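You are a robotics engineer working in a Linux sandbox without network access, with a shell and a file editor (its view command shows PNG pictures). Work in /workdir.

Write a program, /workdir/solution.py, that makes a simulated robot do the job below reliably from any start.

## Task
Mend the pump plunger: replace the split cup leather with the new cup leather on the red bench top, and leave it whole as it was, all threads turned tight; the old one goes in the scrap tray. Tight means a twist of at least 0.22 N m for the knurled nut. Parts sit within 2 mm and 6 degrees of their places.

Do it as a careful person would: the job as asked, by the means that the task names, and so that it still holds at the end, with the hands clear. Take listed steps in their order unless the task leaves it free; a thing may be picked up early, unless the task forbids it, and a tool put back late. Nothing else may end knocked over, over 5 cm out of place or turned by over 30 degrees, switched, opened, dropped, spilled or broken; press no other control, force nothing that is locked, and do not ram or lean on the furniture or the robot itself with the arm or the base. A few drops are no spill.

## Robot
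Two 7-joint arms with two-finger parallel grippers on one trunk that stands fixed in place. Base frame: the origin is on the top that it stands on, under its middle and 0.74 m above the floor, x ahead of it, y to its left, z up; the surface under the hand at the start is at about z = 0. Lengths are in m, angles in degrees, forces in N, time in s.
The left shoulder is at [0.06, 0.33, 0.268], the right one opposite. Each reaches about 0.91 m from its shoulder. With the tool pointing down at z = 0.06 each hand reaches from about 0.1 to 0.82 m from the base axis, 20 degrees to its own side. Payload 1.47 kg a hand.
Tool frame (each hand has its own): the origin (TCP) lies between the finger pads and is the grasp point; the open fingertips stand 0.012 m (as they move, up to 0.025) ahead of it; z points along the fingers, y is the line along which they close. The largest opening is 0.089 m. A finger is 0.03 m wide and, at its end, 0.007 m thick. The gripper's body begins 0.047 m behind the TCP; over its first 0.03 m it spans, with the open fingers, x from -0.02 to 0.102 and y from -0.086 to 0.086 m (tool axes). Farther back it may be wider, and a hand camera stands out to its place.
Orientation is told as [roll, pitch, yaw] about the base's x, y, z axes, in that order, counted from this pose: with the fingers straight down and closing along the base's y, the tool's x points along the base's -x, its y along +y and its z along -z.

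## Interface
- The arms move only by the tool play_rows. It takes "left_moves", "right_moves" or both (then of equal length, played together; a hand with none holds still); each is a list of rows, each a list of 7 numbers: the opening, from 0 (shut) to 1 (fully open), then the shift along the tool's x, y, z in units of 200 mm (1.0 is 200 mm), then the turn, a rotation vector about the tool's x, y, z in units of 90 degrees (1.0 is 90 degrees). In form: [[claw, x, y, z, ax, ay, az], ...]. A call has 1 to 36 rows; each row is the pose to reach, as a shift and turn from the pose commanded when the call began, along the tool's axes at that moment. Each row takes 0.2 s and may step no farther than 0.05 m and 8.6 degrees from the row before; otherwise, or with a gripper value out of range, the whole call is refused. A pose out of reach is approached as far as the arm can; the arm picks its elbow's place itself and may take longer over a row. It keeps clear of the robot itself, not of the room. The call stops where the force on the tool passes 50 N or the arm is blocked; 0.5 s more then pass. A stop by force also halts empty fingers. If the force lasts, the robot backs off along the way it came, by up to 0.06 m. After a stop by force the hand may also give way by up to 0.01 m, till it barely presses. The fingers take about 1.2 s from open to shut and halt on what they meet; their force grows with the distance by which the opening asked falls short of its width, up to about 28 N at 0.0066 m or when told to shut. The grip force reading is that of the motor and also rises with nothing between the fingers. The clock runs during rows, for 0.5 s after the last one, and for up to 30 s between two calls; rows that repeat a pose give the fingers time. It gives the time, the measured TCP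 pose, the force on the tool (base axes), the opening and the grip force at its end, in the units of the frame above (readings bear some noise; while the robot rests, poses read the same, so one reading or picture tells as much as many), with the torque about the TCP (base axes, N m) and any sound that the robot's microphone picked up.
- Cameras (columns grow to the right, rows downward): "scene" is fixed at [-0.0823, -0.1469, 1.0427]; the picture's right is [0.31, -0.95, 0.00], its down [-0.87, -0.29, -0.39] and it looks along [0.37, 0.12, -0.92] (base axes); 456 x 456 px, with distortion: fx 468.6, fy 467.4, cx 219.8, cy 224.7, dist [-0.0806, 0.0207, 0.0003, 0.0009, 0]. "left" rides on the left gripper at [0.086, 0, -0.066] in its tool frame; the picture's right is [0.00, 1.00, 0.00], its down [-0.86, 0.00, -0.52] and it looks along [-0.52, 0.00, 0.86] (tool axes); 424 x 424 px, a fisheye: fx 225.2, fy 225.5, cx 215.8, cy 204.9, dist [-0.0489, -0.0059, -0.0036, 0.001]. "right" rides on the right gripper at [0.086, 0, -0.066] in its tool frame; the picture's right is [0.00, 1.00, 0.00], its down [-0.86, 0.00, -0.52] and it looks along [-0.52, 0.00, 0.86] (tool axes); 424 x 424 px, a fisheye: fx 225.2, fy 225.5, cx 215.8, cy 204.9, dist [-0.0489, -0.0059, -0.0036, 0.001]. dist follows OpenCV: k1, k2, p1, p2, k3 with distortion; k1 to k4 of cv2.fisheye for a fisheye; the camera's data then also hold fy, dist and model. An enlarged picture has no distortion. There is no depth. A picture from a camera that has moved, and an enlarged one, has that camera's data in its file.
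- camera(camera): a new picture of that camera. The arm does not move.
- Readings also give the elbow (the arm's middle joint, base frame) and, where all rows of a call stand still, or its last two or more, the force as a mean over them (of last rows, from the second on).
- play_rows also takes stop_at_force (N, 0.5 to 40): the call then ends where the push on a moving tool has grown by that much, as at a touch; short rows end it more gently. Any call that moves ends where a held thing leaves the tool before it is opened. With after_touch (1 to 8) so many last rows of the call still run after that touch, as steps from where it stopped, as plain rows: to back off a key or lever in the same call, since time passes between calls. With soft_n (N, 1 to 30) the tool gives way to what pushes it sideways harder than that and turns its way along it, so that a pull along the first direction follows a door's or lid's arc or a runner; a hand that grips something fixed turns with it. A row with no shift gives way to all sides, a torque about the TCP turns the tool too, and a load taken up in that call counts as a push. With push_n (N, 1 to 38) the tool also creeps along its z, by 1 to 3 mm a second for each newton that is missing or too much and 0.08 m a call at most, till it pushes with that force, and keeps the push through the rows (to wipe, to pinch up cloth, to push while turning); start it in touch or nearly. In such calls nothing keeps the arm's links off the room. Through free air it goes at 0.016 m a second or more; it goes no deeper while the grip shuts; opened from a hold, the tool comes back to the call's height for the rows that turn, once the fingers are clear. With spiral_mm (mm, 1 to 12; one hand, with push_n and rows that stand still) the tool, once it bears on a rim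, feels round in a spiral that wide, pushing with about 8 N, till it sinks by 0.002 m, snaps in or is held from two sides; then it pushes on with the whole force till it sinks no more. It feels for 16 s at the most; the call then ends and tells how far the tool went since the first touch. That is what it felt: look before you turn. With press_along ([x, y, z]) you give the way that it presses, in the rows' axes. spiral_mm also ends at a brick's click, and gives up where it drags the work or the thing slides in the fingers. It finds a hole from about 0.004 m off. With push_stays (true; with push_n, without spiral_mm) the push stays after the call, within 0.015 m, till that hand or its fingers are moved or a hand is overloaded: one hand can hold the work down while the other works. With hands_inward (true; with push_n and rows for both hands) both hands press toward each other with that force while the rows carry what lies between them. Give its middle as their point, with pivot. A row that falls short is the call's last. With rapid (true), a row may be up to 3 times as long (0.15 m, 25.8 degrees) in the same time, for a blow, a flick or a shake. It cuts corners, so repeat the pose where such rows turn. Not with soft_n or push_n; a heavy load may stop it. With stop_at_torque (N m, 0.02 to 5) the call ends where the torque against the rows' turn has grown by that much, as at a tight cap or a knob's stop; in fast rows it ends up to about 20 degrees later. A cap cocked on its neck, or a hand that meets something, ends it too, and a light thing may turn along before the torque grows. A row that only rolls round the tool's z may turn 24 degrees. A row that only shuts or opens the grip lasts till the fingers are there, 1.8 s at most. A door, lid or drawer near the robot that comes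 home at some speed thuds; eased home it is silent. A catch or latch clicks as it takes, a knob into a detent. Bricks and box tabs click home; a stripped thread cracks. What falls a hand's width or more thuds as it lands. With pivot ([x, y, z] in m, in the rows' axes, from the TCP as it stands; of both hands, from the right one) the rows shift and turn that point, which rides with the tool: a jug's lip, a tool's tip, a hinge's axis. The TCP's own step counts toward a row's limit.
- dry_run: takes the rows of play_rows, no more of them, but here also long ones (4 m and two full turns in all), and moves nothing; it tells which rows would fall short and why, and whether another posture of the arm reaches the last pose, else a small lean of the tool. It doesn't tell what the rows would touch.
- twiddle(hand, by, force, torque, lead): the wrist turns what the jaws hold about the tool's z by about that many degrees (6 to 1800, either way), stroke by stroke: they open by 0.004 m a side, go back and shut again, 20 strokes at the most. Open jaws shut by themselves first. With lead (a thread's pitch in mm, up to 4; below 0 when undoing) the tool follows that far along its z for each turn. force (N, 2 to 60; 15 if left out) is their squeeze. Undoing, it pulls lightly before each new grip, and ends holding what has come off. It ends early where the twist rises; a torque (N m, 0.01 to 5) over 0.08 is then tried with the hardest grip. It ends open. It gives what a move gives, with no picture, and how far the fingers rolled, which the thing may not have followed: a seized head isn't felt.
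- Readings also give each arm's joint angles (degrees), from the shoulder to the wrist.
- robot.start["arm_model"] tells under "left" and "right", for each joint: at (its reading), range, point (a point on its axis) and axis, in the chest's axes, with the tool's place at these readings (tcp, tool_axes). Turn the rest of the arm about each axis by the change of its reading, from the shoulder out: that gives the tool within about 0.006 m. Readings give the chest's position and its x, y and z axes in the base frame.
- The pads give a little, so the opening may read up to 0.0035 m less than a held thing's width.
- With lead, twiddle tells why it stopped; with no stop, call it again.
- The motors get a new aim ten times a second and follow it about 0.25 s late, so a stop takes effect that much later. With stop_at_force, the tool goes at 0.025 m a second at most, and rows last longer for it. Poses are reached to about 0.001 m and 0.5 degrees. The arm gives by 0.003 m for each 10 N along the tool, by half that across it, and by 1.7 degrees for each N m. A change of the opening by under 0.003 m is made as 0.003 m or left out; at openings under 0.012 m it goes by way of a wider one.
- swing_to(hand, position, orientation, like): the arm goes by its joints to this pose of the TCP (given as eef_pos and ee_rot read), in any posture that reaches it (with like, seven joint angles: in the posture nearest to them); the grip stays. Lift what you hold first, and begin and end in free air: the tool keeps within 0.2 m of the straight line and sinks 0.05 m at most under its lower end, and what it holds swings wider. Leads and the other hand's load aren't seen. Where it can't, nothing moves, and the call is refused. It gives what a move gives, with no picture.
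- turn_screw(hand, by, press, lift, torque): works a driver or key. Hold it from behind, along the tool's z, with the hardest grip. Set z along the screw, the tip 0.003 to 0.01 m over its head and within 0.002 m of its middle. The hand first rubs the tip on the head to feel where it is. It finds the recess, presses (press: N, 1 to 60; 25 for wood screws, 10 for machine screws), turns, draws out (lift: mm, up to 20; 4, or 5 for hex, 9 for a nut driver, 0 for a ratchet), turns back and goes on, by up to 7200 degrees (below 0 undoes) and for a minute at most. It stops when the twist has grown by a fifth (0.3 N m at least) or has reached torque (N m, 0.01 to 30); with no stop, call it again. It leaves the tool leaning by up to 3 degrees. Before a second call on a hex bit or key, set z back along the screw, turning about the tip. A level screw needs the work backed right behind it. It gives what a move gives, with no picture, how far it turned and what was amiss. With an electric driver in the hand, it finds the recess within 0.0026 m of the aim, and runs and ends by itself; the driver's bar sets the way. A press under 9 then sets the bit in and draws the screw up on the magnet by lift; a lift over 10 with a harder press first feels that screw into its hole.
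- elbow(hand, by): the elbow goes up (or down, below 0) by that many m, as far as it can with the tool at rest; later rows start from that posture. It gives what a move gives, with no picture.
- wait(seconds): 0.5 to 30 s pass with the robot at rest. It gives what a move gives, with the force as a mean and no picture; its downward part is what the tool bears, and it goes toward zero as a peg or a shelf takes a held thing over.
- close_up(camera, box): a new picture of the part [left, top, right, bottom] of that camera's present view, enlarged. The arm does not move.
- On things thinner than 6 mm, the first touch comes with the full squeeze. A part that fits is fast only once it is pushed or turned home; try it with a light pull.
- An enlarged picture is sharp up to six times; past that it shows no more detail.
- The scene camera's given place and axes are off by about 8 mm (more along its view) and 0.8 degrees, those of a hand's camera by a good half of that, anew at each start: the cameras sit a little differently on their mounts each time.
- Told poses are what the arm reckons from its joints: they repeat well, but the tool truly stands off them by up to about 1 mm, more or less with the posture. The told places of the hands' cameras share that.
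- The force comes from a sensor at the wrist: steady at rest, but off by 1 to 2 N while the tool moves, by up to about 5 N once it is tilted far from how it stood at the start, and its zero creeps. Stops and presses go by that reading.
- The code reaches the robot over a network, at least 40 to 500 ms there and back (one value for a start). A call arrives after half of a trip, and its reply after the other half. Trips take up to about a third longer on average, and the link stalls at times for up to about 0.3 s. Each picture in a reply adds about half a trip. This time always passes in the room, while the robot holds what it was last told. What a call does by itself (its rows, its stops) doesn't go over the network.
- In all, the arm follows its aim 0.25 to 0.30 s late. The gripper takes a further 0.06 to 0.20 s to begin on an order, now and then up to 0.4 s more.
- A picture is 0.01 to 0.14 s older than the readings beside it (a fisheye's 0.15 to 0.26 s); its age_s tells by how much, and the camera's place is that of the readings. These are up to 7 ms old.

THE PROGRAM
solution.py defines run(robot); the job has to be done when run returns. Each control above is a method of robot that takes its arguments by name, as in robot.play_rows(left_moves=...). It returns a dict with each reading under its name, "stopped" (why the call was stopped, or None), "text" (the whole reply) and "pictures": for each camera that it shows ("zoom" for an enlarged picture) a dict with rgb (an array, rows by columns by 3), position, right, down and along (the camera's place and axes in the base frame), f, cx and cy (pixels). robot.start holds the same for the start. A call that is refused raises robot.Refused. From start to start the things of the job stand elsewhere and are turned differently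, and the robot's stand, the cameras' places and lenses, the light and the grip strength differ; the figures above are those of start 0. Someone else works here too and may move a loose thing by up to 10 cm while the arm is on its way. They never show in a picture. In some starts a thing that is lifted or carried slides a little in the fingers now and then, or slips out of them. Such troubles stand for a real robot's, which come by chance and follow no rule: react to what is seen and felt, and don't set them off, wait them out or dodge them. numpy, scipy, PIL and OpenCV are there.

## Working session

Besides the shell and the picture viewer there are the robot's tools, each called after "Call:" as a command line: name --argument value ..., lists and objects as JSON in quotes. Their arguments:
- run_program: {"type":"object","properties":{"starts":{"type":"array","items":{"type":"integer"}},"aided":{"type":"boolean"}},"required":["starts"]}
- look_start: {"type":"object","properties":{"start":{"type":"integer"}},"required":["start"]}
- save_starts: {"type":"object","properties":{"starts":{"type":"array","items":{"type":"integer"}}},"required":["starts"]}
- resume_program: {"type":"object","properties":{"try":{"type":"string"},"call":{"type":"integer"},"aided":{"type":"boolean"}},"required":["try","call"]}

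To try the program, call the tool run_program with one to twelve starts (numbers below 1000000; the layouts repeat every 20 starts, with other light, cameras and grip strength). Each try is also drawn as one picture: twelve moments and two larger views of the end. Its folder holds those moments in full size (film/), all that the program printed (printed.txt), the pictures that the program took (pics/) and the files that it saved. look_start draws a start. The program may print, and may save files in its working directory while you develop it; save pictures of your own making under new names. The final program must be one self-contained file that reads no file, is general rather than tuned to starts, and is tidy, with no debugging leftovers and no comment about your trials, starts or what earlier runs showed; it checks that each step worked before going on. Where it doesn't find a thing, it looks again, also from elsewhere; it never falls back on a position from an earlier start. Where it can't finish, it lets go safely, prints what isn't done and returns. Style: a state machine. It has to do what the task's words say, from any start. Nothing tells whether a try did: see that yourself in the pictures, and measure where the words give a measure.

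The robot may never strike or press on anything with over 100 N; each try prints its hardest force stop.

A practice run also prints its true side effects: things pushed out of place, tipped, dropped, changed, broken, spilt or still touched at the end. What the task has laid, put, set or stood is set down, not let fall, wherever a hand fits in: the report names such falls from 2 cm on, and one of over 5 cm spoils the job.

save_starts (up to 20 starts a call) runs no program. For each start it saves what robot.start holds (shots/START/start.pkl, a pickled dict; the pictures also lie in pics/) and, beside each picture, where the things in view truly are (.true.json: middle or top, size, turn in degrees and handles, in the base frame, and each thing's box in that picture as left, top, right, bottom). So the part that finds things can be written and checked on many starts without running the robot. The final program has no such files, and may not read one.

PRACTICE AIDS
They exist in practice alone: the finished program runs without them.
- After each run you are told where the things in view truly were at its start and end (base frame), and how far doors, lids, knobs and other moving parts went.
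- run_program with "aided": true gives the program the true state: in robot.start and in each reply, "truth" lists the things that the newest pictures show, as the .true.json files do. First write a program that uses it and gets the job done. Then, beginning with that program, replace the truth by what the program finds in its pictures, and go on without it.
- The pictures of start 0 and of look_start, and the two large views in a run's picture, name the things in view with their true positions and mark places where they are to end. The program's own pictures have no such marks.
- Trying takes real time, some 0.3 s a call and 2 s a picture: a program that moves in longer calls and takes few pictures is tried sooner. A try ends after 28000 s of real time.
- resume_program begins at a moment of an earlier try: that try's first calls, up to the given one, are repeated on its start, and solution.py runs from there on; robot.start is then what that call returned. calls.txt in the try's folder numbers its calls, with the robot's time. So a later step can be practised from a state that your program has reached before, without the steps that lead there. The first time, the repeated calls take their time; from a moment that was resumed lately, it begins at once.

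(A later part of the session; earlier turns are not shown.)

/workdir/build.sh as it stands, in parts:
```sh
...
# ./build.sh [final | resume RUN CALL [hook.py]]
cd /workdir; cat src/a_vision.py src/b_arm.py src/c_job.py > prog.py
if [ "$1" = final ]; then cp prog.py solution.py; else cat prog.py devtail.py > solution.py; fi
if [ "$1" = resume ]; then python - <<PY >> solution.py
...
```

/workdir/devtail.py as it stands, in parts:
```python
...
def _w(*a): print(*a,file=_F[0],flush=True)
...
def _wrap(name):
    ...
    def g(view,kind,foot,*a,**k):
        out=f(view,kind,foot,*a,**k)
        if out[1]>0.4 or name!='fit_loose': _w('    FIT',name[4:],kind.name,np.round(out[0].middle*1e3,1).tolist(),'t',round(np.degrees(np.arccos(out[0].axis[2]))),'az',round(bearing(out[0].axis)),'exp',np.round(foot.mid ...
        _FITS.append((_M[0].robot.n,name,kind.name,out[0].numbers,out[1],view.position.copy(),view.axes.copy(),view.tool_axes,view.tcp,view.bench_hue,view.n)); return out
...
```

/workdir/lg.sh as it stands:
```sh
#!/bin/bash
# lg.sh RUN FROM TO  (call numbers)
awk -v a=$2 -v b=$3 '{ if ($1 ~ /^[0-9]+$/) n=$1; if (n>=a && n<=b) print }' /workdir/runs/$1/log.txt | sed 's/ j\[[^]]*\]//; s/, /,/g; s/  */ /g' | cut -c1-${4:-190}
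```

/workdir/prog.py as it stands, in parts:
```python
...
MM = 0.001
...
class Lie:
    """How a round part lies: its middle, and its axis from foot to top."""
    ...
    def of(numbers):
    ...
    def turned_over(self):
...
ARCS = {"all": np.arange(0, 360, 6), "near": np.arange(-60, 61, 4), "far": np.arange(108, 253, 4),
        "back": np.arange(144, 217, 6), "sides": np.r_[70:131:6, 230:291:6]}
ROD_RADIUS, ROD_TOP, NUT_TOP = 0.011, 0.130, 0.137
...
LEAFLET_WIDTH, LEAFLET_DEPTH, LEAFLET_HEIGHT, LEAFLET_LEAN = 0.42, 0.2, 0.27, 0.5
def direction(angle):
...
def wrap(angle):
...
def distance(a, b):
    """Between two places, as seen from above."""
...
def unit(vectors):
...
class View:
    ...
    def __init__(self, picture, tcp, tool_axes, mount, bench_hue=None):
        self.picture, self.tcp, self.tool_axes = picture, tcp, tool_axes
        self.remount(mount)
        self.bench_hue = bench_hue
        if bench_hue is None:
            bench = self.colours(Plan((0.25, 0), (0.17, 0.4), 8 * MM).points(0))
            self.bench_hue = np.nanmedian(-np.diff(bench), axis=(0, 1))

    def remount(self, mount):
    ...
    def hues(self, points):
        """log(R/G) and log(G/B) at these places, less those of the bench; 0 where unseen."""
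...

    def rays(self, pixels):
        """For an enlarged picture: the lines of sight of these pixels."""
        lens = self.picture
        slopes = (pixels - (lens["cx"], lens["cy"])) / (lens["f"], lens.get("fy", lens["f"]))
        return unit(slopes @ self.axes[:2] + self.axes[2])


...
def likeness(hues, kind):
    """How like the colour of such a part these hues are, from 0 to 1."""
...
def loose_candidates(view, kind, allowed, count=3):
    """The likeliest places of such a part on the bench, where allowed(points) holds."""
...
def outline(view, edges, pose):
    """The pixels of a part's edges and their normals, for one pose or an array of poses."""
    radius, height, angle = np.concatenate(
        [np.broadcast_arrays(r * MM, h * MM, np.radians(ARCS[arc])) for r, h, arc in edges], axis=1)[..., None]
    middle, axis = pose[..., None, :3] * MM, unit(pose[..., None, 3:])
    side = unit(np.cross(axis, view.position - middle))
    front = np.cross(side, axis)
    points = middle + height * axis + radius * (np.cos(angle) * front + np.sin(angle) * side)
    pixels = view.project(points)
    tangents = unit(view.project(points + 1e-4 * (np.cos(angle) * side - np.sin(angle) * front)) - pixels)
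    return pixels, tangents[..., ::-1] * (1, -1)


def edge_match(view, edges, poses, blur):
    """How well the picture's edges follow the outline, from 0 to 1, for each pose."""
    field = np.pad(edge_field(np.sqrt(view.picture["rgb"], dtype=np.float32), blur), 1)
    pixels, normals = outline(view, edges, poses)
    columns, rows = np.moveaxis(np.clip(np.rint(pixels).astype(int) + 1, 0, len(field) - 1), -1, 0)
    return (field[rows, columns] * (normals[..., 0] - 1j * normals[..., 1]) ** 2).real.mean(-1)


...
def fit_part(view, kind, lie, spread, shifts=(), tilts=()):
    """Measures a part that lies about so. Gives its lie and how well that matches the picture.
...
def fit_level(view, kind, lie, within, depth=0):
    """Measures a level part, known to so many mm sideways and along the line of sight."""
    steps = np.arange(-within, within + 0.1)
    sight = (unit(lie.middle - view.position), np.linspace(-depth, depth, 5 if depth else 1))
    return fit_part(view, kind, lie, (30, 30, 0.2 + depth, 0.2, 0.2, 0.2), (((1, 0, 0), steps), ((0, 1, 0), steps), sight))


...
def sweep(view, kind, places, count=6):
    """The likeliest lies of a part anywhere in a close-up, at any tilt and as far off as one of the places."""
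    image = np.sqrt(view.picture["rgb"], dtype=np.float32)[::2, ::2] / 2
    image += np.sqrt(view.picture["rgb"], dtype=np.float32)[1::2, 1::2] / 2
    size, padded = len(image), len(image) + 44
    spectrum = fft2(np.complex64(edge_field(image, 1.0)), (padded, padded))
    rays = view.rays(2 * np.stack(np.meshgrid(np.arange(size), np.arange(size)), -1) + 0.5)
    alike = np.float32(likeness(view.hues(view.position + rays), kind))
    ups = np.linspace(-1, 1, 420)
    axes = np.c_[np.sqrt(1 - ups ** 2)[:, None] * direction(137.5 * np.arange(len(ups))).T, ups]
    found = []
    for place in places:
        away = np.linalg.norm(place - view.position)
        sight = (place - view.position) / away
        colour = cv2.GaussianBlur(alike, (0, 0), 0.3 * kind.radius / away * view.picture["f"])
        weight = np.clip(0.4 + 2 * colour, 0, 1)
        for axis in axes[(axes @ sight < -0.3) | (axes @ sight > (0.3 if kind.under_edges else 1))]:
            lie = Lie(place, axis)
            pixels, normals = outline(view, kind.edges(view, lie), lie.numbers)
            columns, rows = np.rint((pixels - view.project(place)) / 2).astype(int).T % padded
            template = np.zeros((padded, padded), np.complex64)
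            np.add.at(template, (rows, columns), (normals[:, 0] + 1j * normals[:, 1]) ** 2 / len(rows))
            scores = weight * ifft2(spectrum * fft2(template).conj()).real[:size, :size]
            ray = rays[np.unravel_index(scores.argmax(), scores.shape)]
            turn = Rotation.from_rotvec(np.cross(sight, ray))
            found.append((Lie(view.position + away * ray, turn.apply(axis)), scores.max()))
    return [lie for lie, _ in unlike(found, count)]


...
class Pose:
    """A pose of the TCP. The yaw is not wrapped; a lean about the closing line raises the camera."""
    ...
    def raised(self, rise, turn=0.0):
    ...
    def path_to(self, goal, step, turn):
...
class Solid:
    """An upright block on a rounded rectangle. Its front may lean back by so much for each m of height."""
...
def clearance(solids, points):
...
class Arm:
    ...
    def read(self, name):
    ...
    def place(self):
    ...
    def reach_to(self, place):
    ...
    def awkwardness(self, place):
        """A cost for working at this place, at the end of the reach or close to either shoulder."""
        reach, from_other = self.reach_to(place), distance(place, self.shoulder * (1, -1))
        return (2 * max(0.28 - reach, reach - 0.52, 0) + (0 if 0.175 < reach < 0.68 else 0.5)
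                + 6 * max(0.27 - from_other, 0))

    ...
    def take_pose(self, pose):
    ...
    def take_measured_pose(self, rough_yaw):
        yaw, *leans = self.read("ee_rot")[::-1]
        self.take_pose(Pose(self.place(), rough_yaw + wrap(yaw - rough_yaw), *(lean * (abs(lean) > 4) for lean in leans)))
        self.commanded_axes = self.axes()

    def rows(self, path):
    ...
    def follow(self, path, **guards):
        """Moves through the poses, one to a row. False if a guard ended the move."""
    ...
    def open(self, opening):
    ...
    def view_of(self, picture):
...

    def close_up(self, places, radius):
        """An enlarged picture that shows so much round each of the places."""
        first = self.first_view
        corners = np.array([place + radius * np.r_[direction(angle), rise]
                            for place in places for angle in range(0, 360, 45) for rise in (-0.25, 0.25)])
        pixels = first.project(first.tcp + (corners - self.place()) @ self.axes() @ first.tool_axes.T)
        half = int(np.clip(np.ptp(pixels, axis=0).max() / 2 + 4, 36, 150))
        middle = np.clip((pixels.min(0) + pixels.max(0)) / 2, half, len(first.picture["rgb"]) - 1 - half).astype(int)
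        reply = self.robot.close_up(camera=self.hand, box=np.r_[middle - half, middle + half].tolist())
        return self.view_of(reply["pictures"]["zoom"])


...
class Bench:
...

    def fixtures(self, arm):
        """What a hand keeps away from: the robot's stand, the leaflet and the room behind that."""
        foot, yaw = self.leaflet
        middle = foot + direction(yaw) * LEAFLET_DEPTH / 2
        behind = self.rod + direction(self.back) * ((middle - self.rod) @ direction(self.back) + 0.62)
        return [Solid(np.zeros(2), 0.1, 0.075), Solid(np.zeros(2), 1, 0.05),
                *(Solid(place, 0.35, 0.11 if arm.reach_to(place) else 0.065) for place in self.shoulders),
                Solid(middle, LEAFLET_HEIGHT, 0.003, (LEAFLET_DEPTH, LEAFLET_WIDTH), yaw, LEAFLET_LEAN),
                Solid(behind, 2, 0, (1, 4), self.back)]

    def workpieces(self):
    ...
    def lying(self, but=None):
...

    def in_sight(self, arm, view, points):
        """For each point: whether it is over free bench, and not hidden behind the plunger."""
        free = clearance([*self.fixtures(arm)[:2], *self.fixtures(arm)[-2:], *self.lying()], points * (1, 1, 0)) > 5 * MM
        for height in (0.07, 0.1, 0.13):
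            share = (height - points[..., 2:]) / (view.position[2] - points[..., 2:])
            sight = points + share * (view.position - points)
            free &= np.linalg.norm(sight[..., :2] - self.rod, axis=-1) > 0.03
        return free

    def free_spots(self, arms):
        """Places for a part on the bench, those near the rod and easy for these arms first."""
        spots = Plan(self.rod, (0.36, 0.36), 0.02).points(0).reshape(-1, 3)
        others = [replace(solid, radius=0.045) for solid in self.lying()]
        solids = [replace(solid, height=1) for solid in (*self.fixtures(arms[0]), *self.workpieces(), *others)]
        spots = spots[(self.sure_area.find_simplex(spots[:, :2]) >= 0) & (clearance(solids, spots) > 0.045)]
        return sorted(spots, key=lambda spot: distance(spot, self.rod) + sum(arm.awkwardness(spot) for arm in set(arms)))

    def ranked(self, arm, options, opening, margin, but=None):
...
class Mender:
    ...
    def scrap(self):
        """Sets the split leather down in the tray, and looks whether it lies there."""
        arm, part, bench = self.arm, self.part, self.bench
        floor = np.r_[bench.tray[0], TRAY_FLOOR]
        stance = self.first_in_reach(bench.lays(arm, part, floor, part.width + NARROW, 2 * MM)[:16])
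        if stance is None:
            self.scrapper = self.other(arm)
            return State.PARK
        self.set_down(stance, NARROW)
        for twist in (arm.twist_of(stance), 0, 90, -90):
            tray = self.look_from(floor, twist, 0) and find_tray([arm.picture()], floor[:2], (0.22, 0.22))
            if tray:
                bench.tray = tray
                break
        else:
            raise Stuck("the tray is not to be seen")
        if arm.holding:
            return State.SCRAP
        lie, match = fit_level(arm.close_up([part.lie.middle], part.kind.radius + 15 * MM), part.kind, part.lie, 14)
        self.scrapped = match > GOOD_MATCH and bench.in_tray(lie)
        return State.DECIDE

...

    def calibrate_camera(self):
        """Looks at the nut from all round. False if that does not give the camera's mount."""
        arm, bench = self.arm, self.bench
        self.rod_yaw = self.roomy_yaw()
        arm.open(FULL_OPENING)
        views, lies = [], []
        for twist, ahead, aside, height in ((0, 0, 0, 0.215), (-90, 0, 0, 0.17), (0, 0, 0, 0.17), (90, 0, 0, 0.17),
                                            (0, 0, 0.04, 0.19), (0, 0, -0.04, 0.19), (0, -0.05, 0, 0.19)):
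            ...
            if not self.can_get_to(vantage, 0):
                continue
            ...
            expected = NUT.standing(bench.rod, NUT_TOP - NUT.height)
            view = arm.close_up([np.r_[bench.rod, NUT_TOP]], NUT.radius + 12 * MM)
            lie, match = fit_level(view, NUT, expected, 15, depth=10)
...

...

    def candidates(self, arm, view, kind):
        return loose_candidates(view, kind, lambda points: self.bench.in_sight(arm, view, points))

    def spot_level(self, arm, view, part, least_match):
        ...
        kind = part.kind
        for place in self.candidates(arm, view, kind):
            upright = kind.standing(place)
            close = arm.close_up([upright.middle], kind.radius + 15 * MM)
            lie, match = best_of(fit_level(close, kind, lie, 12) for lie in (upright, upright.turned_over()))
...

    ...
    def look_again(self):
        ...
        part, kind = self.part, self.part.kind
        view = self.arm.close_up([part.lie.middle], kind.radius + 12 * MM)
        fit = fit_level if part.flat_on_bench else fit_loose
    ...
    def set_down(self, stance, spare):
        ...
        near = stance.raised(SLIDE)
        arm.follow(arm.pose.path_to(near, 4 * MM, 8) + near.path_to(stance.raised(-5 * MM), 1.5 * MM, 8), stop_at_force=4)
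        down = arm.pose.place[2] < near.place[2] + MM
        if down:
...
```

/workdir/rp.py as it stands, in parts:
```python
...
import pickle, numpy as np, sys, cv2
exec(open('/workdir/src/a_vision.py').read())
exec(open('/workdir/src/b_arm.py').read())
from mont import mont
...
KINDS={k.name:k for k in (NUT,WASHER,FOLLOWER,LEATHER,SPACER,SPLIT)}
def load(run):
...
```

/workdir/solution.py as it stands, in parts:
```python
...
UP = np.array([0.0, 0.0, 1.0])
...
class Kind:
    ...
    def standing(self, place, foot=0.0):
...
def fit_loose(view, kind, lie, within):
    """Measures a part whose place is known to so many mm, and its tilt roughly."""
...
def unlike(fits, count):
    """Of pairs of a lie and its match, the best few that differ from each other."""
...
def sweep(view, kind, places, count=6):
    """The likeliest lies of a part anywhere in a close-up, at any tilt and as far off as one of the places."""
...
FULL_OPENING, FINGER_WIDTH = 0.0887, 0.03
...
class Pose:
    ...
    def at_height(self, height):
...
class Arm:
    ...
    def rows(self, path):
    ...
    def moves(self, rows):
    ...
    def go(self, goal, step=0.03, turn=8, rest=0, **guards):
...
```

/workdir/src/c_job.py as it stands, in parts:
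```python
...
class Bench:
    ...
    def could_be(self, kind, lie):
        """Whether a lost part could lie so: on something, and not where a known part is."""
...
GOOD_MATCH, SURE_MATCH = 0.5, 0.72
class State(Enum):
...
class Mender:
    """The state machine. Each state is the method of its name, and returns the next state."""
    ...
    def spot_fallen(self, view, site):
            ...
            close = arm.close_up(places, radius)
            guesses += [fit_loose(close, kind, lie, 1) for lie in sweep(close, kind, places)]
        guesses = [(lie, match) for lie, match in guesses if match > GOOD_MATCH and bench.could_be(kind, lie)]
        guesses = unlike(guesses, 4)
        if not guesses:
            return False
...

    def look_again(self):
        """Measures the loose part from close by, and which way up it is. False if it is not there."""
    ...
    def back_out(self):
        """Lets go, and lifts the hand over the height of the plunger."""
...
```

View /workdir/tmp/a.png

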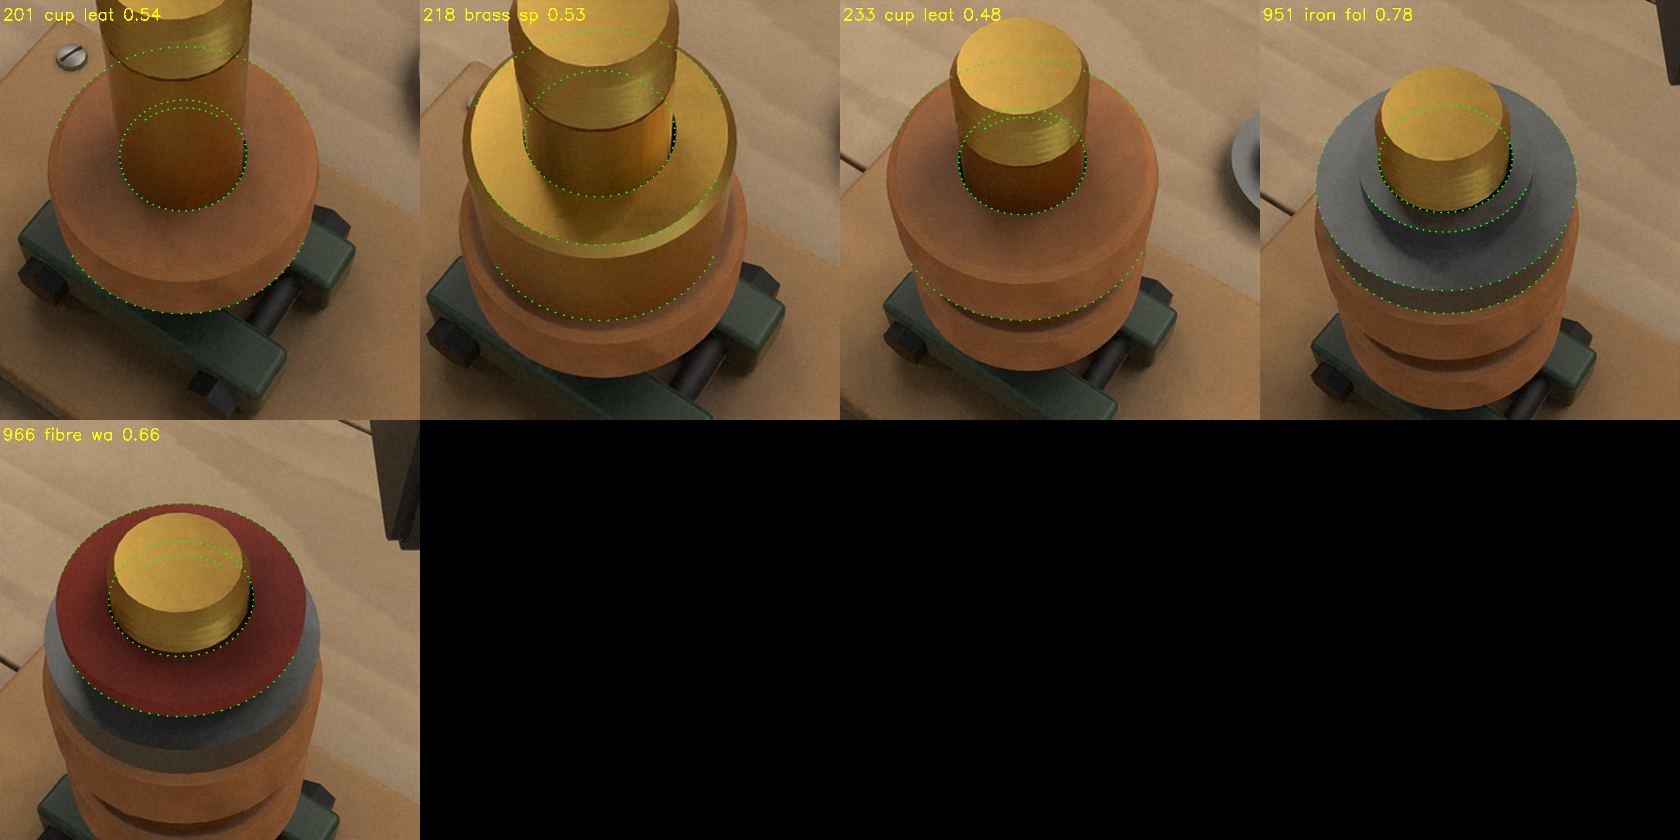

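```bash
cd /workdir; python - <<'E'
from rp import *
start,log,fits=load('025_start1046')
for t in log[255][2].get('truth') or log[254][2].get('truth'): print(t)
E
./lg.sh 025_start1046 189 200 260; grep -A0 -E '^  19[0-9] ' runs/025_start1046/log.txt | grep -o 'j\[[^]]*\]'; ./lg.sh 025_start1046 176 189 200;  ./lg.sh 025_start1046 226 245 200
```

```text
{'name': 'cup leather', 'centre': [0.27, -0.1, 0.064], 'size': [0.054, 0.054, 0.016], 'yaw': -168.0, 'tilt': 0, 'foot_top_z': [0.056, 0.072]}
{'name': 'brass spacer', 'centre': [0.27, -0.1, 0.085], 'size': [0.045, 0.045, 0.026], 'yaw': 172.0, 'tilt': 0, 'foot_top_z': [0.072, 0.098]}
{'name': 'cup leather', 'centre': [0.27, -0.1, 0.094], 'size': [0.054, 0.054, 0.016], 'yaw': -97.0, 'tilt': 0, 'foot_top_z': [0.086, 0.102]}
{'name': 'iron follower', 'centre': [0.13, 0.041, 0.008], 'size': [0.05, 0.05, 0.015], 'yaw': -87.0, 'tilt': 0, 'foot_top_z': [0.0, 0.015]}
{'name': 'fibre washer', 'centre': [0.29, 0.02, 0.002], 'size': [0.043, 0.043, 0.004], 'yaw': -50.0, 'tilt': 0, 'foot_top_z': [0.0, 0.004]}
{'name': 'knurled nut', 'centre': [0.17, -0.059, 0.008], 'size': [0.04, 0.04, 0.016], 'yaw': -29.0, 'tilt': 0, 'foot_top_z': [0.0, 0.016]}
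{'name': 'split cup leather', 'centre': [0.278, -0.3, 0.012], 'size': [0.054, 0.054, 0.016], 'yaw': -140.0, 'tilt': 0, 'foot_top_z': [0.004, 0.02]}
{'name': 'plunger scrap', 'top': [0.28, -0.3, 0.004], 'size': [0.124, 0.094], 'yaw': -90.0}
{'name': 'plunger leaflet', 'centre': [0.522, 0.047, 0.133], 'size': [0.42, 0.193, 0.265], 'yaw': -106.0, 'tilt': 0, 'foot_top_z': [0.0, 0.265]}
{'name': 'scrap tray', 'centre': [0.28, -0.3, 0.014], 'size': [0.13, 0.1, 0.028], 'yaw': -90.0, 'tilt': 0, 'foot_top_z': [0.0, 0.028]}
 189 close_up
 FIT level cup leather [269.8,-99.6,63.9] t 0 az 47 exp [269.6,-99.8,64.0] m 0.56
DECIDE cup leather @ 189
FETCH brass spacer @ 189
 190 [325.8] r p[0.2695,-0.0999,0.1699] r[-0.1,0.0,-132.1] F[0.3,-0.1,-0.3] Mz0.0 g0.0563 T[0.17,-0.16,0.013] y-161 t0 
 191 dry every row is in reach
 192 [329.7] r p[0.1701,-0.1597,0.0709] r[0.1,0.0,157.1] F[0.3,-0.2,-0.2] Mz0.0 g0.0563 T[0.17,-0.16,0.013] y-161 t0 E r0.4 t-0.4 z0.1
 193 close_up
 FIT level brass spacer [169.2,-159.8,13.2] t 0 az 166 exp [169.6,-159.8,13.0] m 0.98
 FIT level brass spacer [169.5,-159.9,12.3] t 180 az 144 exp [169.6,-159.8,13.0] m 0.66
 194 [330.8] r p[0.1701,-0.1604,0.0612] r[0.1,0.0,157.0] F[0.3,0.4,0.0] Mz0.0 g0.0563 T[0.17,-0.16,0.013] y-161 t0 E r-0.0 t-1.1 z0.4
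 195 [331.8] r p[0.1697,-0.1599,0.0523] r[0.1,0.0,157.0] F[0.3,-0.2,-0.1] Mz0.01 g0.0563 T[0.17,-0.16,0.013] y-161 t0 [6] ["right hand out of reach,approached as far as the arm can: row 1 (row 1: the arm would meet the robot's body; "]
RECOVER brass spacer @ 195
 196 [338.3] r p[0.1689,-0.1603,0.1998] r[0.0,0.0,157.1] F[0.2,0.0,0.0] Mz0.0 g0.0563 T[0.17,-0.16,0.013] y-161 t0 [20] E r-0.8 t0.5 z-0.2
SEARCH brass spacer @ 196
 197 [339.7] r p[0.1689,-0.1603,0.1996] r[0.0,0.0,157.1] F[0.1,0.0,-0.3] Mz-0.01 g0.0888 T[0.17,-0.16,0.013] y-161 t0 
 198 dry every row is in reach
 199 [343.0] r p[0.212,-0.0919,0.1994] r[0.1,0.1,-122.6] F[-0.1,0.1,-0.1] Mz0.0 g0.0888 T[0.17,-0.16,0.013] y-161 t0 E r0.3 t0.6 z-0.6
 200 camera
j[58, -28, -10, 153, -6, 55, 4]
j[49, -43, 13, 180, 13, 43, 72]
j[48, -41, 15, 181, 15, 40, 71]
j[43, -38, 24, 181, 24, 38, 66]
j[38, -61, 16, 164, 14, 77, 66]
j[38, -61, 16, 164, 14, 77, 66]
j[56, -37, 1, 154, 1, 63, -1]
 176 [300.6] r p[0.221,0.0933,0.0441] r[-0.1,-0.1,-110.8] F[0.0,0.1,-0.5] Mz0.0 g0.0532 T[0.221,0.094,0.028] y-147 t0 [15] E r-0.5 t0.1 z-0.3
FIT cup leather @ 176
 177 close_up
 FIT held cup leather [221.1,93.4,27.6] t 0 az -89 exp [221.0,93.3,27.7] m 0.91
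 178 [304.5] r p[0.2695,-0.0998,0.1711] r[-0.1,0.0,-132.2] F[0.0,0.1,-0.4] Mz0.01 g0.0532 T[0.27,-0.1,0.155] y-168 t0 E r0.1 t0.1 z-0.4
 179 [310.2] r p[0.27,-0.0996,0.127] r[-0.1,0.0,-132.1] F[0.0,-0.1,0.1] Mz0.01 g0.0532 T[0.27,-0.099,0.111] y-168 t0 [4] STOP 25 E r0.6 t-0.2 z0.0
 180 [311.4] r p[0.27,-0.0995,0.1303] r[-0.1,0.1,-132.1] F[0.0,-0.2,0.0] Mz0.01 g0.0532 T[0.27,-0.099,0.114] y-168 t0 E r0.7 t-0.1 z0.3
 181 close_up
 FIT held cup leather [270.1,-99.2,114.1] t 1 az -136 exp [270.1,-99.4,113.8] m 0.62
 182 [313.4] r p[0.2703,-0.1002,0.1273] r[-0.1,0.0,-132.1] F[-0.5,0.0,0.4] Mz0.0 g0.0532 T[0.271,-0.1,0.111] y-168 t0 [4] STOP 5 ( E r-0.2 t0.1 z0.0
 183 [314.6] r p[0.2704,-0.1001,0.1299] r[-0.1,0.0,-132.1] F[-2.3,-0.5,-1.2] Mz0.01 g0.0532 T[0.271,-0.1,0.114] y-168 t0 E r-0.1 t0.1 z-0.4
 184 close_up
 FIT held cup leather [270.5,-99.9,113.5] t 1 az -118 exp [270.5,-99.8,113.7] m 0.59
 185 [320.7] r p[0.2693,-0.0999,0.0851] r[-0.1,0.0,-132.1] F[0.2,0.1,-0.3] Mz0.0 g0.0532 T[0.27,-0.1,0.069] y-168 t0 [4] E r0.6 t-0.5 z-0.4
 186 [321.9] r p[0.2693,-0.0999,0.0851] r[-0.1,0.0,-132.1] F[0.1,0.1,-0.2] Mz0.0 g0.0703 T[0.27,-0.1,0.064] y-168 t0 
 187 [323.1] r p[0.2688,-0.1007,0.1698] r[-0.1,0.2,-132.1] F[0.0,-0.3,-0.1] Mz0.0 g0.0703 T[0.27,-0.1,0.064] y-168 t0 E r-0.4 t-0.7 z-0.2
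 188 [324.3] r p[0.2695,-0.0998,0.1699] r[-0.1,0.0,-132.1] F[0.5,0.2,-0.2] Mz0.0 g0.0703 T[0.27,-0.1,0.064] y-168 t0 E r-0.0 t0.1 z-0.1
 189 close_up
 FIT level cup leather [269.8,-99.6,63.9] t 0 az 47 exp [269.6,-99.8,64.0] m 0.56
DECIDE cup leather @ 189
FETCH brass spacer @ 189
 226 [385.4] r p[0.3688,0.081,0.0449] r[-0.1,-0.1,-27.1] F[-0.2,0.3,-0.4] Mz0.0 g0.0532 T[0.37,0.08,0.029] y8 t0 [15] E r0.1 t0.6 z0.5
FIT cup leather @ 226
 227 close_up
 FIT held cup leather [369.9,80.6,28.6] t 0 az 2 exp [368.8,81.0,28.5] m 0.86
 228 [390.6] r p[0.2703,-0.0988,0.1713] r[0.0,-0.1,-132.0] F[0.0,0.3,0.1] Mz0.01 g0.0532 T[0.27,-0.099,0.155] y-97 t0 E r0.1 t-0.0 z-0.0
 229 [396.3] r p[0.2703,-0.0985,0.1264] r[0.0,-0.1,-131.9] F[-0.2,-0.4,-0.2] Mz0.0 g0.0532 T[0.27,-0.099,0.111] y-97 t0 [4] STOP 25 E r0.3 t0.2 z0.0
 230 [397.5] r p[0.2702,-0.0985,0.1296] r[0.0,-0.1,-131.9] F[-0.1,-0.1,-0.1] Mz0.0 g0.0532 T[0.27,-0.099,0.114] y-97 t0 E r0.3 t0.3 z0.2
 231 close_up
 FIT held cup leather [269.3,-99.4,113.3] t 0 az -96 exp [269.6,-99.5,113.3] m 0.6
 232 [399.5] r p[0.2713,-0.0989,0.127] r[0.0,-0.1,-131.9] F[-0.6,0.0,0.7] Mz0.0 g0.0532 T[0.271,-0.1,0.111] y-97 t0 [4] STOP 5 ( E r-0.1 t0.2 z0.0
 233 [400.7] r p[0.2712,-0.0987,0.1301] r[0.0,-0.1,-131.9] F[-0.2,-0.3,-0.2] Mz-0.01 g0.0532 T[0.271,-0.1,0.114] y-97 t0 E r-0.0 t0.4 z0.1
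 234 close_up
 FIT held cup leather [270.4,-99.5,113.9] t 1 az -101 exp [270.3,-99.6,113.8] m 0.58
 235 [402.8] r p[0.2699,-0.0989,0.1266] r[0.0,-0.1,-131.9] F[0.3,-0.3,-0.3] Mz-0.01 g0.0532 T[0.269,-0.1,0.111] y-97 t0 [4] STOP 5 ( E r0.4 t-0.3 z0.0
 236 [404.0] r p[0.2699,-0.0989,0.1298] r[0.0,-0.1,-131.9] F[-0.1,0.1,-0.4] Mz0.0 g0.0532 T[0.27,-0.1,0.114] y-97 t0 E r0.4 t-0.3 z0.2
 237 close_up
 FIT held cup leather [269.0,-99.8,113.5] t 0 az -105 exp [269.1,-99.7,113.6] m 0.59
 238 [405.8] r p[0.2707,-0.0983,0.1288] r[0.0,-0.1,-131.9] F[-0.3,-0.2,-0.4] Mz0.0 g0.0532 T[0.27,-0.099,0.113] y-97 t0 [4] STOP 4 ( E r-0.1 t-0.4 z0.0
 239 [407.0] r p[0.2706,-0.0981,0.1313] r[0.0,-0.1,-131.9] F[-1.1,-1.7,-0.7] Mz0.0 g0.0532 T[0.27,-0.099,0.115] y-97 t0 E r-0.1 t-0.1 z-0.5
 240 close_up
 FIT held cup leather [269.7,-98.9,115.3] t 0 az -142 exp [269.7,-99.0,115.0] m 0.58
 241 [411.4] r p[0.2702,-0.0996,0.1101] r[0.0,-0.1,-131.9] F[-0.4,-0.2,0.2] Mz-0.01 g0.0532 T[0.27,-0.1,0.094] y-97 t0 [4] STOP 16 E r0.1 t0.5 z0.0
 242 [412.7] r p[0.2702,-0.0996,0.11] r[0.0,-0.1,-131.9] F[-0.2,0.3,-0.3] Mz0.0 g0.0703 T[0.27,-0.1,0.094] y-97 t0 
 243 [413.7] r p[0.2709,-0.1,0.1701] r[-0.1,0.0,-132.0] F[0.0,-0.2,-0.5] Mz-0.01 g0.0703 T[0.27,-0.1,0.094] y-97 t0 E r0.3 t-0.3 z0.1
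 244 [414.9] r p[0.2695,-0.0994,0.17] r[0.0,-0.1,-131.9] F[-0.3,-0.1,0.0] Mz0.0 g0.0703 T[0.27,-0.1,0.094] y-97 t0 E r0.3 t0.4 z0.0
 245 close_up
 FIT level cup leather [269.5,-100.2,93.8] t 0 az 45 exp [269.6,-99.8,94.0] m 0.52
DECIDE cup leather @ 245
FETCH iron follower @ 245
```

```bash
cd /workdir; python - <<'E'
import re
def sub(path, old, new, count=1):
    s=open(path).read()
    assert s.count(old)>=1, (path, old)
    open(path,'w').write(s.replace(old,new) if count==0 else s.replace(old,new,count))
A,B,C='src/a_vision.py','src/b_arm.py','src/c_job.py'
sub(A,'''        self.remount(mount)
        self.bench_hue = bench_hue
''','''        self.remount(mount)
        self.rod = None
        self.bench_hue = bench_hue
''')
sub(A,'''    def rays(self, pixels):''','''    def shows(self, points):
        """For each point: whether the rod, if its place is known, leaves it in sight."""
        if self.rod is None:
            return np.ones(points.shape[:-1], bool)
        sight, to_rod = points - self.position, self.rod - self.position[:2]
        under_top = np.maximum((ROD_TOP - self.position[2]) / sight[..., 2], 0)
        share = np.clip(sight[..., :2] @ to_rod / (sight[..., :2] ** 2).sum(-1), under_top, 1)
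        return (under_top >= 1) | (np.linalg.norm(share[..., None] * sight[..., :2] - to_rod, axis=-1) > ROD_RADIUS)

    def rays(self, pixels):''')
sub(A,'''    """The pixels of a part's edges and their normals, for one pose or an array of poses."""''',
'''    """The pixels of a part's edges and their normals, 0 where hidden, for one pose or an array of poses."""''')
sub(A,'''    return pixels, tangents[..., ::-1] * (1, -1)

''','''    return pixels, tangents[..., ::-1] * (1, -1) * view.shows(points)[..., None]


def edge_template(normals):
    """What the edge field is multiplied by along an outline, so that a perfect match sums to 1."""
    doubled = (normals[..., 0] - 1j * normals[..., 1]) ** 2
    return doubled / np.maximum(abs(doubled).sum(-1, keepdims=True), 0.6 * doubled.shape[-1])

''')
sub(A,'''    return (field[rows, columns] * (normals[..., 0] - 1j * normals[..., 1]) ** 2).real.mean(-1)
''','''    return (field[rows, columns] * edge_template(normals)).real.sum(-1)


def colour_match(view, kind, lie):
    """How like the part's colour the picture is within its outline, from 0 to 1."""
    side = unit(np.cross(lie.axis, view.position - lie.middle))
    ring = direction(ARCS["all"]).T @ (side, np.cross(side, lie.axis))
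    points = lie.middle + (kind.radius - 4 * MM) * ring
    return float(np.average(likeness(view.hues(points[None])[0], kind), weights=view.shows(points) + 1e-6))
''')
sub(A,'''(normals[:, 0] + 1j * normals[:, 1]) ** 2 / len(rows))''','''edge_template(normals).conj())''')
sub(A,'''    steps = np.arange(-within, within + 0.1)
    sight = (unit(lie.middle - view.position), np.linspace(-depth, depth, 5 if depth else 1))
    return fit_part(view, kind, lie, (30, 30, 0.2 + depth, 0.2, 0.2, 0.2), (((1, 0, 0), steps), ((0, 1, 0), steps), sight))
''','''    steps, depths = np.arange(-within, within + 0.1), np.linspace(-depth, depth, 5 if depth else 1)
    return fit_part(view, kind, lie, (30, 30, 0.2 + depth, 0.2, 0.2, 0.2),
                    (((1, 0, 0), steps), ((0, 1, 0), steps), (unit(lie.middle - view.position), depths)))
''')
sub(B,'''        yaw, *leans = self.read("ee_rot")[::-1]
        self.take_pose(Pose(self.place(), rough_yaw + wrap(yaw - rough_yaw), *(lean * (abs(lean) > 4) for lean in leans)))
''','''        yaw, *leans = self.read("ee_rot")[::-1]
        leans = [lean if abs(lean) > 4 else 0 for lean in leans]
        self.take_pose(Pose(self.place(), rough_yaw + wrap(yaw - rough_yaw), *leans))
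''')
sub(B,'''(2 * max(0.28 - reach, reach - 0.52, 0) +''','''(2 * max(2 * (0.28 - reach), reach - 0.52, 0) +''')
# close-ups know the rod
s=open(C).read()
s=s.replace('self.arm.close_up(','self.close_up(')
s=s.replace('close = arm.close_up([upright.middle]','close = arm.CLOSE([upright.middle]').replace('view = arm.close_up([np.r_[bench.rod, NUT_TOP]]','view = arm.CLOSE([np.r_[bench.rod, NUT_TOP]]')
s=s.replace('arm.close_up(','self.close_up(').replace('arm.CLOSE(','arm.close_up(')
s=s.replace('''    def calibrate_camera(self):''','''    def close_up(self, places, radius):
        view = self.arm.close_up(places, radius)
        view.rod = self.bench.rod
        return view

    def calibrate_camera(self):''')
open(C,'w').write(s)
sub(C,'''        """What a hand keeps away from: the robot's stand, the leaflet and the room behind that."""
        foot, yaw = self.leaflet
        middle = foot + direction(yaw) * LEAFLET_DEPTH / 2
        behind = self.rod + direction(self.back) * ((middle - self.rod) @ direction(self.back) + 0.62)
        return [Solid(np.zeros(2), 0.1, 0.075), Solid(np.zeros(2), 1, 0.05),
                *(Solid(place, 0.35, 0.11 if arm.reach_to(place) else 0.065) for place in self.shoulders),
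                Solid(middle, LEAFLET_HEIGHT, 0.003, (LEAFLET_DEPTH, LEAFLET_WIDTH), yaw, LEAFLET_LEAN),
                Solid(behind, 2, 0, (1, 4), self.back)]
''','''        """What this arm's hand keeps away from: the surroundings and the bases of both arms."""
        bases = [Solid(place, 0.35, 0.11 if arm.reach_to(place) else 0.065) for place in self.shoulders]
        return self.surroundings() + bases
''')
sub(C,'''    def fixtures(self, arm):''','''    def surroundings(self):
        """The robot's trunk, the leaflet and the room behind that."""
        foot, yaw = self.leaflet
        middle = foot + direction(yaw) * LEAFLET_DEPTH / 2
        behind = self.rod + direction(self.back) * ((middle - self.rod) @ direction(self.back) + 0.62)
        return [Solid(np.zeros(2), 0.1, 0.075), Solid(np.zeros(2), 1, 0.05),
                Solid(middle, LEAFLET_HEIGHT, 0.003, (LEAFLET_DEPTH, LEAFLET_WIDTH), yaw, LEAFLET_LEAN),
                Solid(behind, 2, 0, (1, 4), self.back)]

    def fixtures(self, arm):''')
sub(C,'''    def in_sight(self, arm, view, points):''','''    def in_sight(self, view, points):''')
sub(C,'''clearance([*self.fixtures(arm)[:2], *self.fixtures(arm)[-2:], *self.lying()], points''','''clearance(self.surroundings() + self.lying(), points''')
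sub(C,'''    def candidates(self, arm, view, kind):
        return loose_candidates(view, kind, lambda points: self.bench.in_sight(arm, view, points))
''','''    def candidates(self, view, kind):
        return loose_candidates(view, kind, lambda points: self.bench.in_sight(view, points))
''')
sub(C,'self.candidates(arm, view, kind)','self.candidates(view, kind)',0)
sub(C,'''        return sorted(spots, key=lambda spot: distance(spot, self.rod) + sum(arm.awkwardness(spot) for arm in set(arms)))
''','''        return sorted(spots, key=lambda spot: distance(spot, self.rod) + sum(a.awkwardness(spot) for a in set(arms)))
''')
sub(C,'''        arm.follow(arm.pose.path_to(near, 4 * MM, 8) + near.path_to(stance.raised(-5 * MM), 1.5 * MM, 8), stop_at_force=4)
''','''        path = arm.pose.path_to(near, 4 * MM, 8) + near.path_to(stance.raised(-5 * MM), 1.5 * MM, 8)
        arm.follow(path, stop_at_force=4)
''')
E
./build.sh; awk 'length>120' prog.py
cat > t_seat.py <<'E'
from rp import *
import glob
for r in sorted(glob.glob('runs/025_*')):
    start,log,fits=load(r[5:]); out=[]
    rod=[f[3][:2] for f in fits if f[2]=='knurled nut' and f[3][2]>120][-1]*MM
    for f in fits:
        lie=Lie.of(f[3])
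        if f[1] in('fit_level','fit_held') and distance(lie.middle,rod)<0.003 and 0.05<lie.middle[2]<0.125 and f[2]!='knurled nut':
            v=view_of(log,f); v.rod=rod; k=KINDS[f[2]]
            l,m=fit_level(v,k,lie,3,3)
            mo=fit_level(v,k,lie.turned_over(),3,3)[1]
            out.append(f'{f[2].split()[-1][:3]}{f[1][4]} {f[4]:.2f}>{m:.2f} flip{mo:.2f} c{colour_match(v,k,l):.2f}')
    print(r[-4:],' | '.join(out[:8]))
E
python t_seat.py
```

```text
1040 leah 0.55>0.77 flip0.26 c0.94 | leah 0.57>0.79 flip0.34 c0.95 | leah 0.56>0.77 flip0.33 c0.95 | leah 0.57>0.77 flip0.31 c0.91 | leal 0.53>0.86 flip0.38 c0.99 | spal 0.61>0.85 flip0.62 c1.00 | leal 0.55>0.80 flip0.38 c0.96 | foll 0.79>0.92 flip0.72 c0.99
1041 leal 0.54>0.87 flip0.38 c0.98 | spal 0.62>0.86 flip0.62 c1.00 | leal 0.55>0.84 flip0.39 c0.98 | foll 0.77>0.89 flip0.74 c0.98 | wasl 0.68>0.92 flip0.92 c0.98
1042 leal 0.51>0.86 flip0.39 c0.97 | spal 0.62>0.86 flip0.64 c1.00 | leal 0.51>0.85 flip0.41 c0.97 | foll 0.80>0.92 flip0.76 c0.98 | wasl 0.69>0.93 flip0.93 c1.00
1043 leal 0.51>0.82 flip0.53 c0.99 | spal 0.60>0.84 flip0.64 c0.99 | leal 0.51>0.84 flip0.41 c0.97 | foll 0.80>0.92 flip0.53 c0.97 | wasl 0.66>0.89 flip0.89 c1.00
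1046 leah 0.62>0.85 flip0.38 c0.85 | leah 0.59>0.81 flip0.37 c0.82 | leal 0.56>0.89 flip0.41 c0.99 | spal 0.62>0.81 flip0.61 c0.99 | leah 0.60>0.84 flip0.38 c0.83 | leah 0.58>0.79 flip0.36 c0.79 | leah 0.59>0.82 flip0.34 c0.82 | leah 0.58>0.79 flip0.36 c0.82
1051 leal 0.52>0.83 flip0.28 c0.93 | spal 0.62>0.84 flip0.59 c1.00 | leal 0.50>0.79 flip0.30 c0.94 | foll 0.76>0.90 flip0.74 c0.98 | wasl 0.67>0.90 flip0.90 c1.00
1052 leal 0.54>0.88 flip0.39 c0.99 | spal 0.53>0.76 flip0.58 c0.99 | leal 0.48>0.78 flip0.35 c0.97 | leal 0.49>0.77 flip0.36 c0.99 | leal 0.49>0.77 flip0.40 c0.99 | leal 0.44>0.71 flip0.37 c0.97 | leal 0.53>0.82 flip0.38 c0.99 | leal 0.51>0.80 flip0.36 c0.96
1057 leal 0.53>0.84 flip0.37 c1.00 | spal 0.55>0.75 flip0.58 c0.99 | leal 0.53>0.81 flip0.33 c0.98 | foll 0.75>0.86 flip0.48 c0.98 | wasl 0.66>0.88 flip0.88 c0.99
```

```bash
cd /workdir; python - <<'E'
def sub(path, old, new):
    s=open(path).read(); assert s.count(old)==1,(path,old); open(path,'w').write(s.replace(old,new))
C='src/c_job.py'
sub(C,'''            guesses += [fit_loose(close, kind, lie, 1) for lie in sweep(close, kind, places)]
        guesses = [(lie, match) for lie, match in guesses if match > GOOD_MATCH and bench.could_be(kind, lie)]
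        guesses = unlike(guesses, 4)
''','''            fits = [fit_loose(close, kind, lie, 1) for lie in sweep(close, kind, places)]
            guesses += [fit for fit in fits if self.is_likely(close, *fit)]
        guesses = unlike(guesses, 4)
''')
sub(C,'''            lie, match = fit_loose(self.close_up([lie.middle], kind.radius + 12 * MM), kind, lie, 8)
            if match > GOOD_MATCH and bench.could_be(kind, lie):
''','''            close = self.close_up([lie.middle], kind.radius + 12 * MM)
            lie, match = fit_loose(close, kind, lie, 8)
            if self.is_likely(close, lie, match):
''')
sub(C,'''    def look_again(self):''','''    def is_likely(self, view, lie, match):
        kind = self.part.kind
        return match > GOOD_MATCH and self.bench.could_be(kind, lie) and colour_match(view, kind, lie) > 0.6

    def look_again(self):''')
sub('devtail.py',"""'m',round(out[1],2))""","""'m',round(out[1],2),'c',round(colour_match(view,kind,out[0]),2))""")
sub('devtail.py',"if out[1]>0.4 or name!='fit_loose'","if out[1]>0.5 or name!='fit_loose'")
E
cat > hooks/drop.py <<'E'

# ======== hook: deliberate drops near the rod ========
import random as _rd
_D=dict(rng=None,done=set(),state=None,t0=0,truth=None)
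def _truth_of(m):
    r=m.arm.robot.play_rows(**m.arm.moves(m.arm.rows([m.arm.pose]*2))) ; m.arm.reply=r
    c=[t for t in (r.get('truth') or []) if t['name']==m.part.kind.name]
    known=[p.lie.middle for p in m.bench.loose if p is not m.part]+[p.kind.standing(m.bench.rod,p.seat).middle for p in m.bench.stack]
    c=[t for t in c if all(np.linalg.norm(np.array(t['centre'])-k)>0.006 for k in known)]
    return c[0] if c else None
_step0=Mender.step
def _step1(self,state):
    if _D['rng'] is None: _D['rng']=_rd.Random(int(abs(sum(self.robot.start['left_eef_pos'])+7*sum(self.robot.start['right_eef_pos']))*1e5))
    _D['state']=state
    if DROP_ONLY_DISASSEMBLY and self.scrapped: return State.DONE
    try: return _step0(self,state)
    except _GiveUp:
        _w('GIVEUP'); print('GAVE UP on',self.part.kind.name,_D['truth'] and (_D['truth']['centre'],_D['truth']['tilt']))
        t=_D['truth']; _D['t0']=0
        if t is None or distance(t['centre'],self.bench.rod)<0.06 or self.arm.holding: return State.DONE
        self.back_out(); self.part.lie=Lie(np.array(t['centre']),UP)
        if self.part not in self.bench.loose: self.bench.loose.append(self.part)
        if self.part is self.split: return State.DONE
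        return State.DECIDE
Mender.step=_step1
class _GiveUp(Exception): pass
_lf=Mender.look_from
def _lf1(self,*a):
    if _D['t0'] and _D['state'] is State.SEARCH and self.robot.n-_D['t0']>DROP_BUDGET: raise _GiveUp
    return _lf(self,*a)
Mender.look_from=_lf1
_travel=Mender.travel
def _travel1(self,goal,rest=0):
    arm,rng=self.arm,_D['rng']
    if arm.holding and _D['state'] in (State.PARK,State.SCRAP) and self.part not in _D['done'] and distance(arm.pose.place,self.bench.rod)<0.01:
        _D['done'].add(self.part)
        if rng.random()<DROP_SHARE:
            d=rng.uniform(*DROP_RANGE); way=np.r_[direction(rng.uniform(0,360)),0]
            a=arm.pose.raised(0.02); b=replace(a,place=a.place+d*way); c=replace(a,place=a.place+(d+0.03)*way)
            arm.go(a,rest=1); arm.go(b,step=0.01,rest=1)
            arm.holding=None; arm.opening=min(self.part.width+0.015,FULL_OPENING)
            arm.follow([b,b.path_to(c,0.016,8)[0],c,c,c,c,c,c] if rng.random()<0.5 else [b]*5+[c]*3)
            arm.open(FULL_OPENING); arm.go(arm.pose.at_height(0.3),rest=3)
            t=_D['truth']=_truth_of(self); arm.go(c)
            rel=t and np.round((np.array(t['centre'])-np.r_[self.bench.rod,0])*1e3).astype(int).tolist()
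            _w('DROP',self.part.kind.name,'d',round(d*1e3),'rel',rel,'T',t and (t['centre'],t['tilt']),'@',self.robot.n)
            print('DROP',self.part.kind.name,rel,t and t['tilt'])
            _D['t0']=self.robot.n
            self.part.lie=self.part.kind.standing(arm.place())
            raise Dropped
    return _travel(self,goal,rest)
Mender.travel=_travel1
DROP_ONLY_DISASSEMBLY=True; DROP_SHARE=1.0; DROP_RANGE=(0.004,0.06); DROP_BUDGET=110
E
./build.sh hook hooks/drop.py; tail -3 solution.py
```

```text
    return _travel(self,goal,rest)
Mender.travel=_travel1
DROP_ONLY_DISASSEMBLY=True; DROP_SHARE=1.0; DROP_RANGE=(0.004,0.06); DROP_BUDGET=110
```

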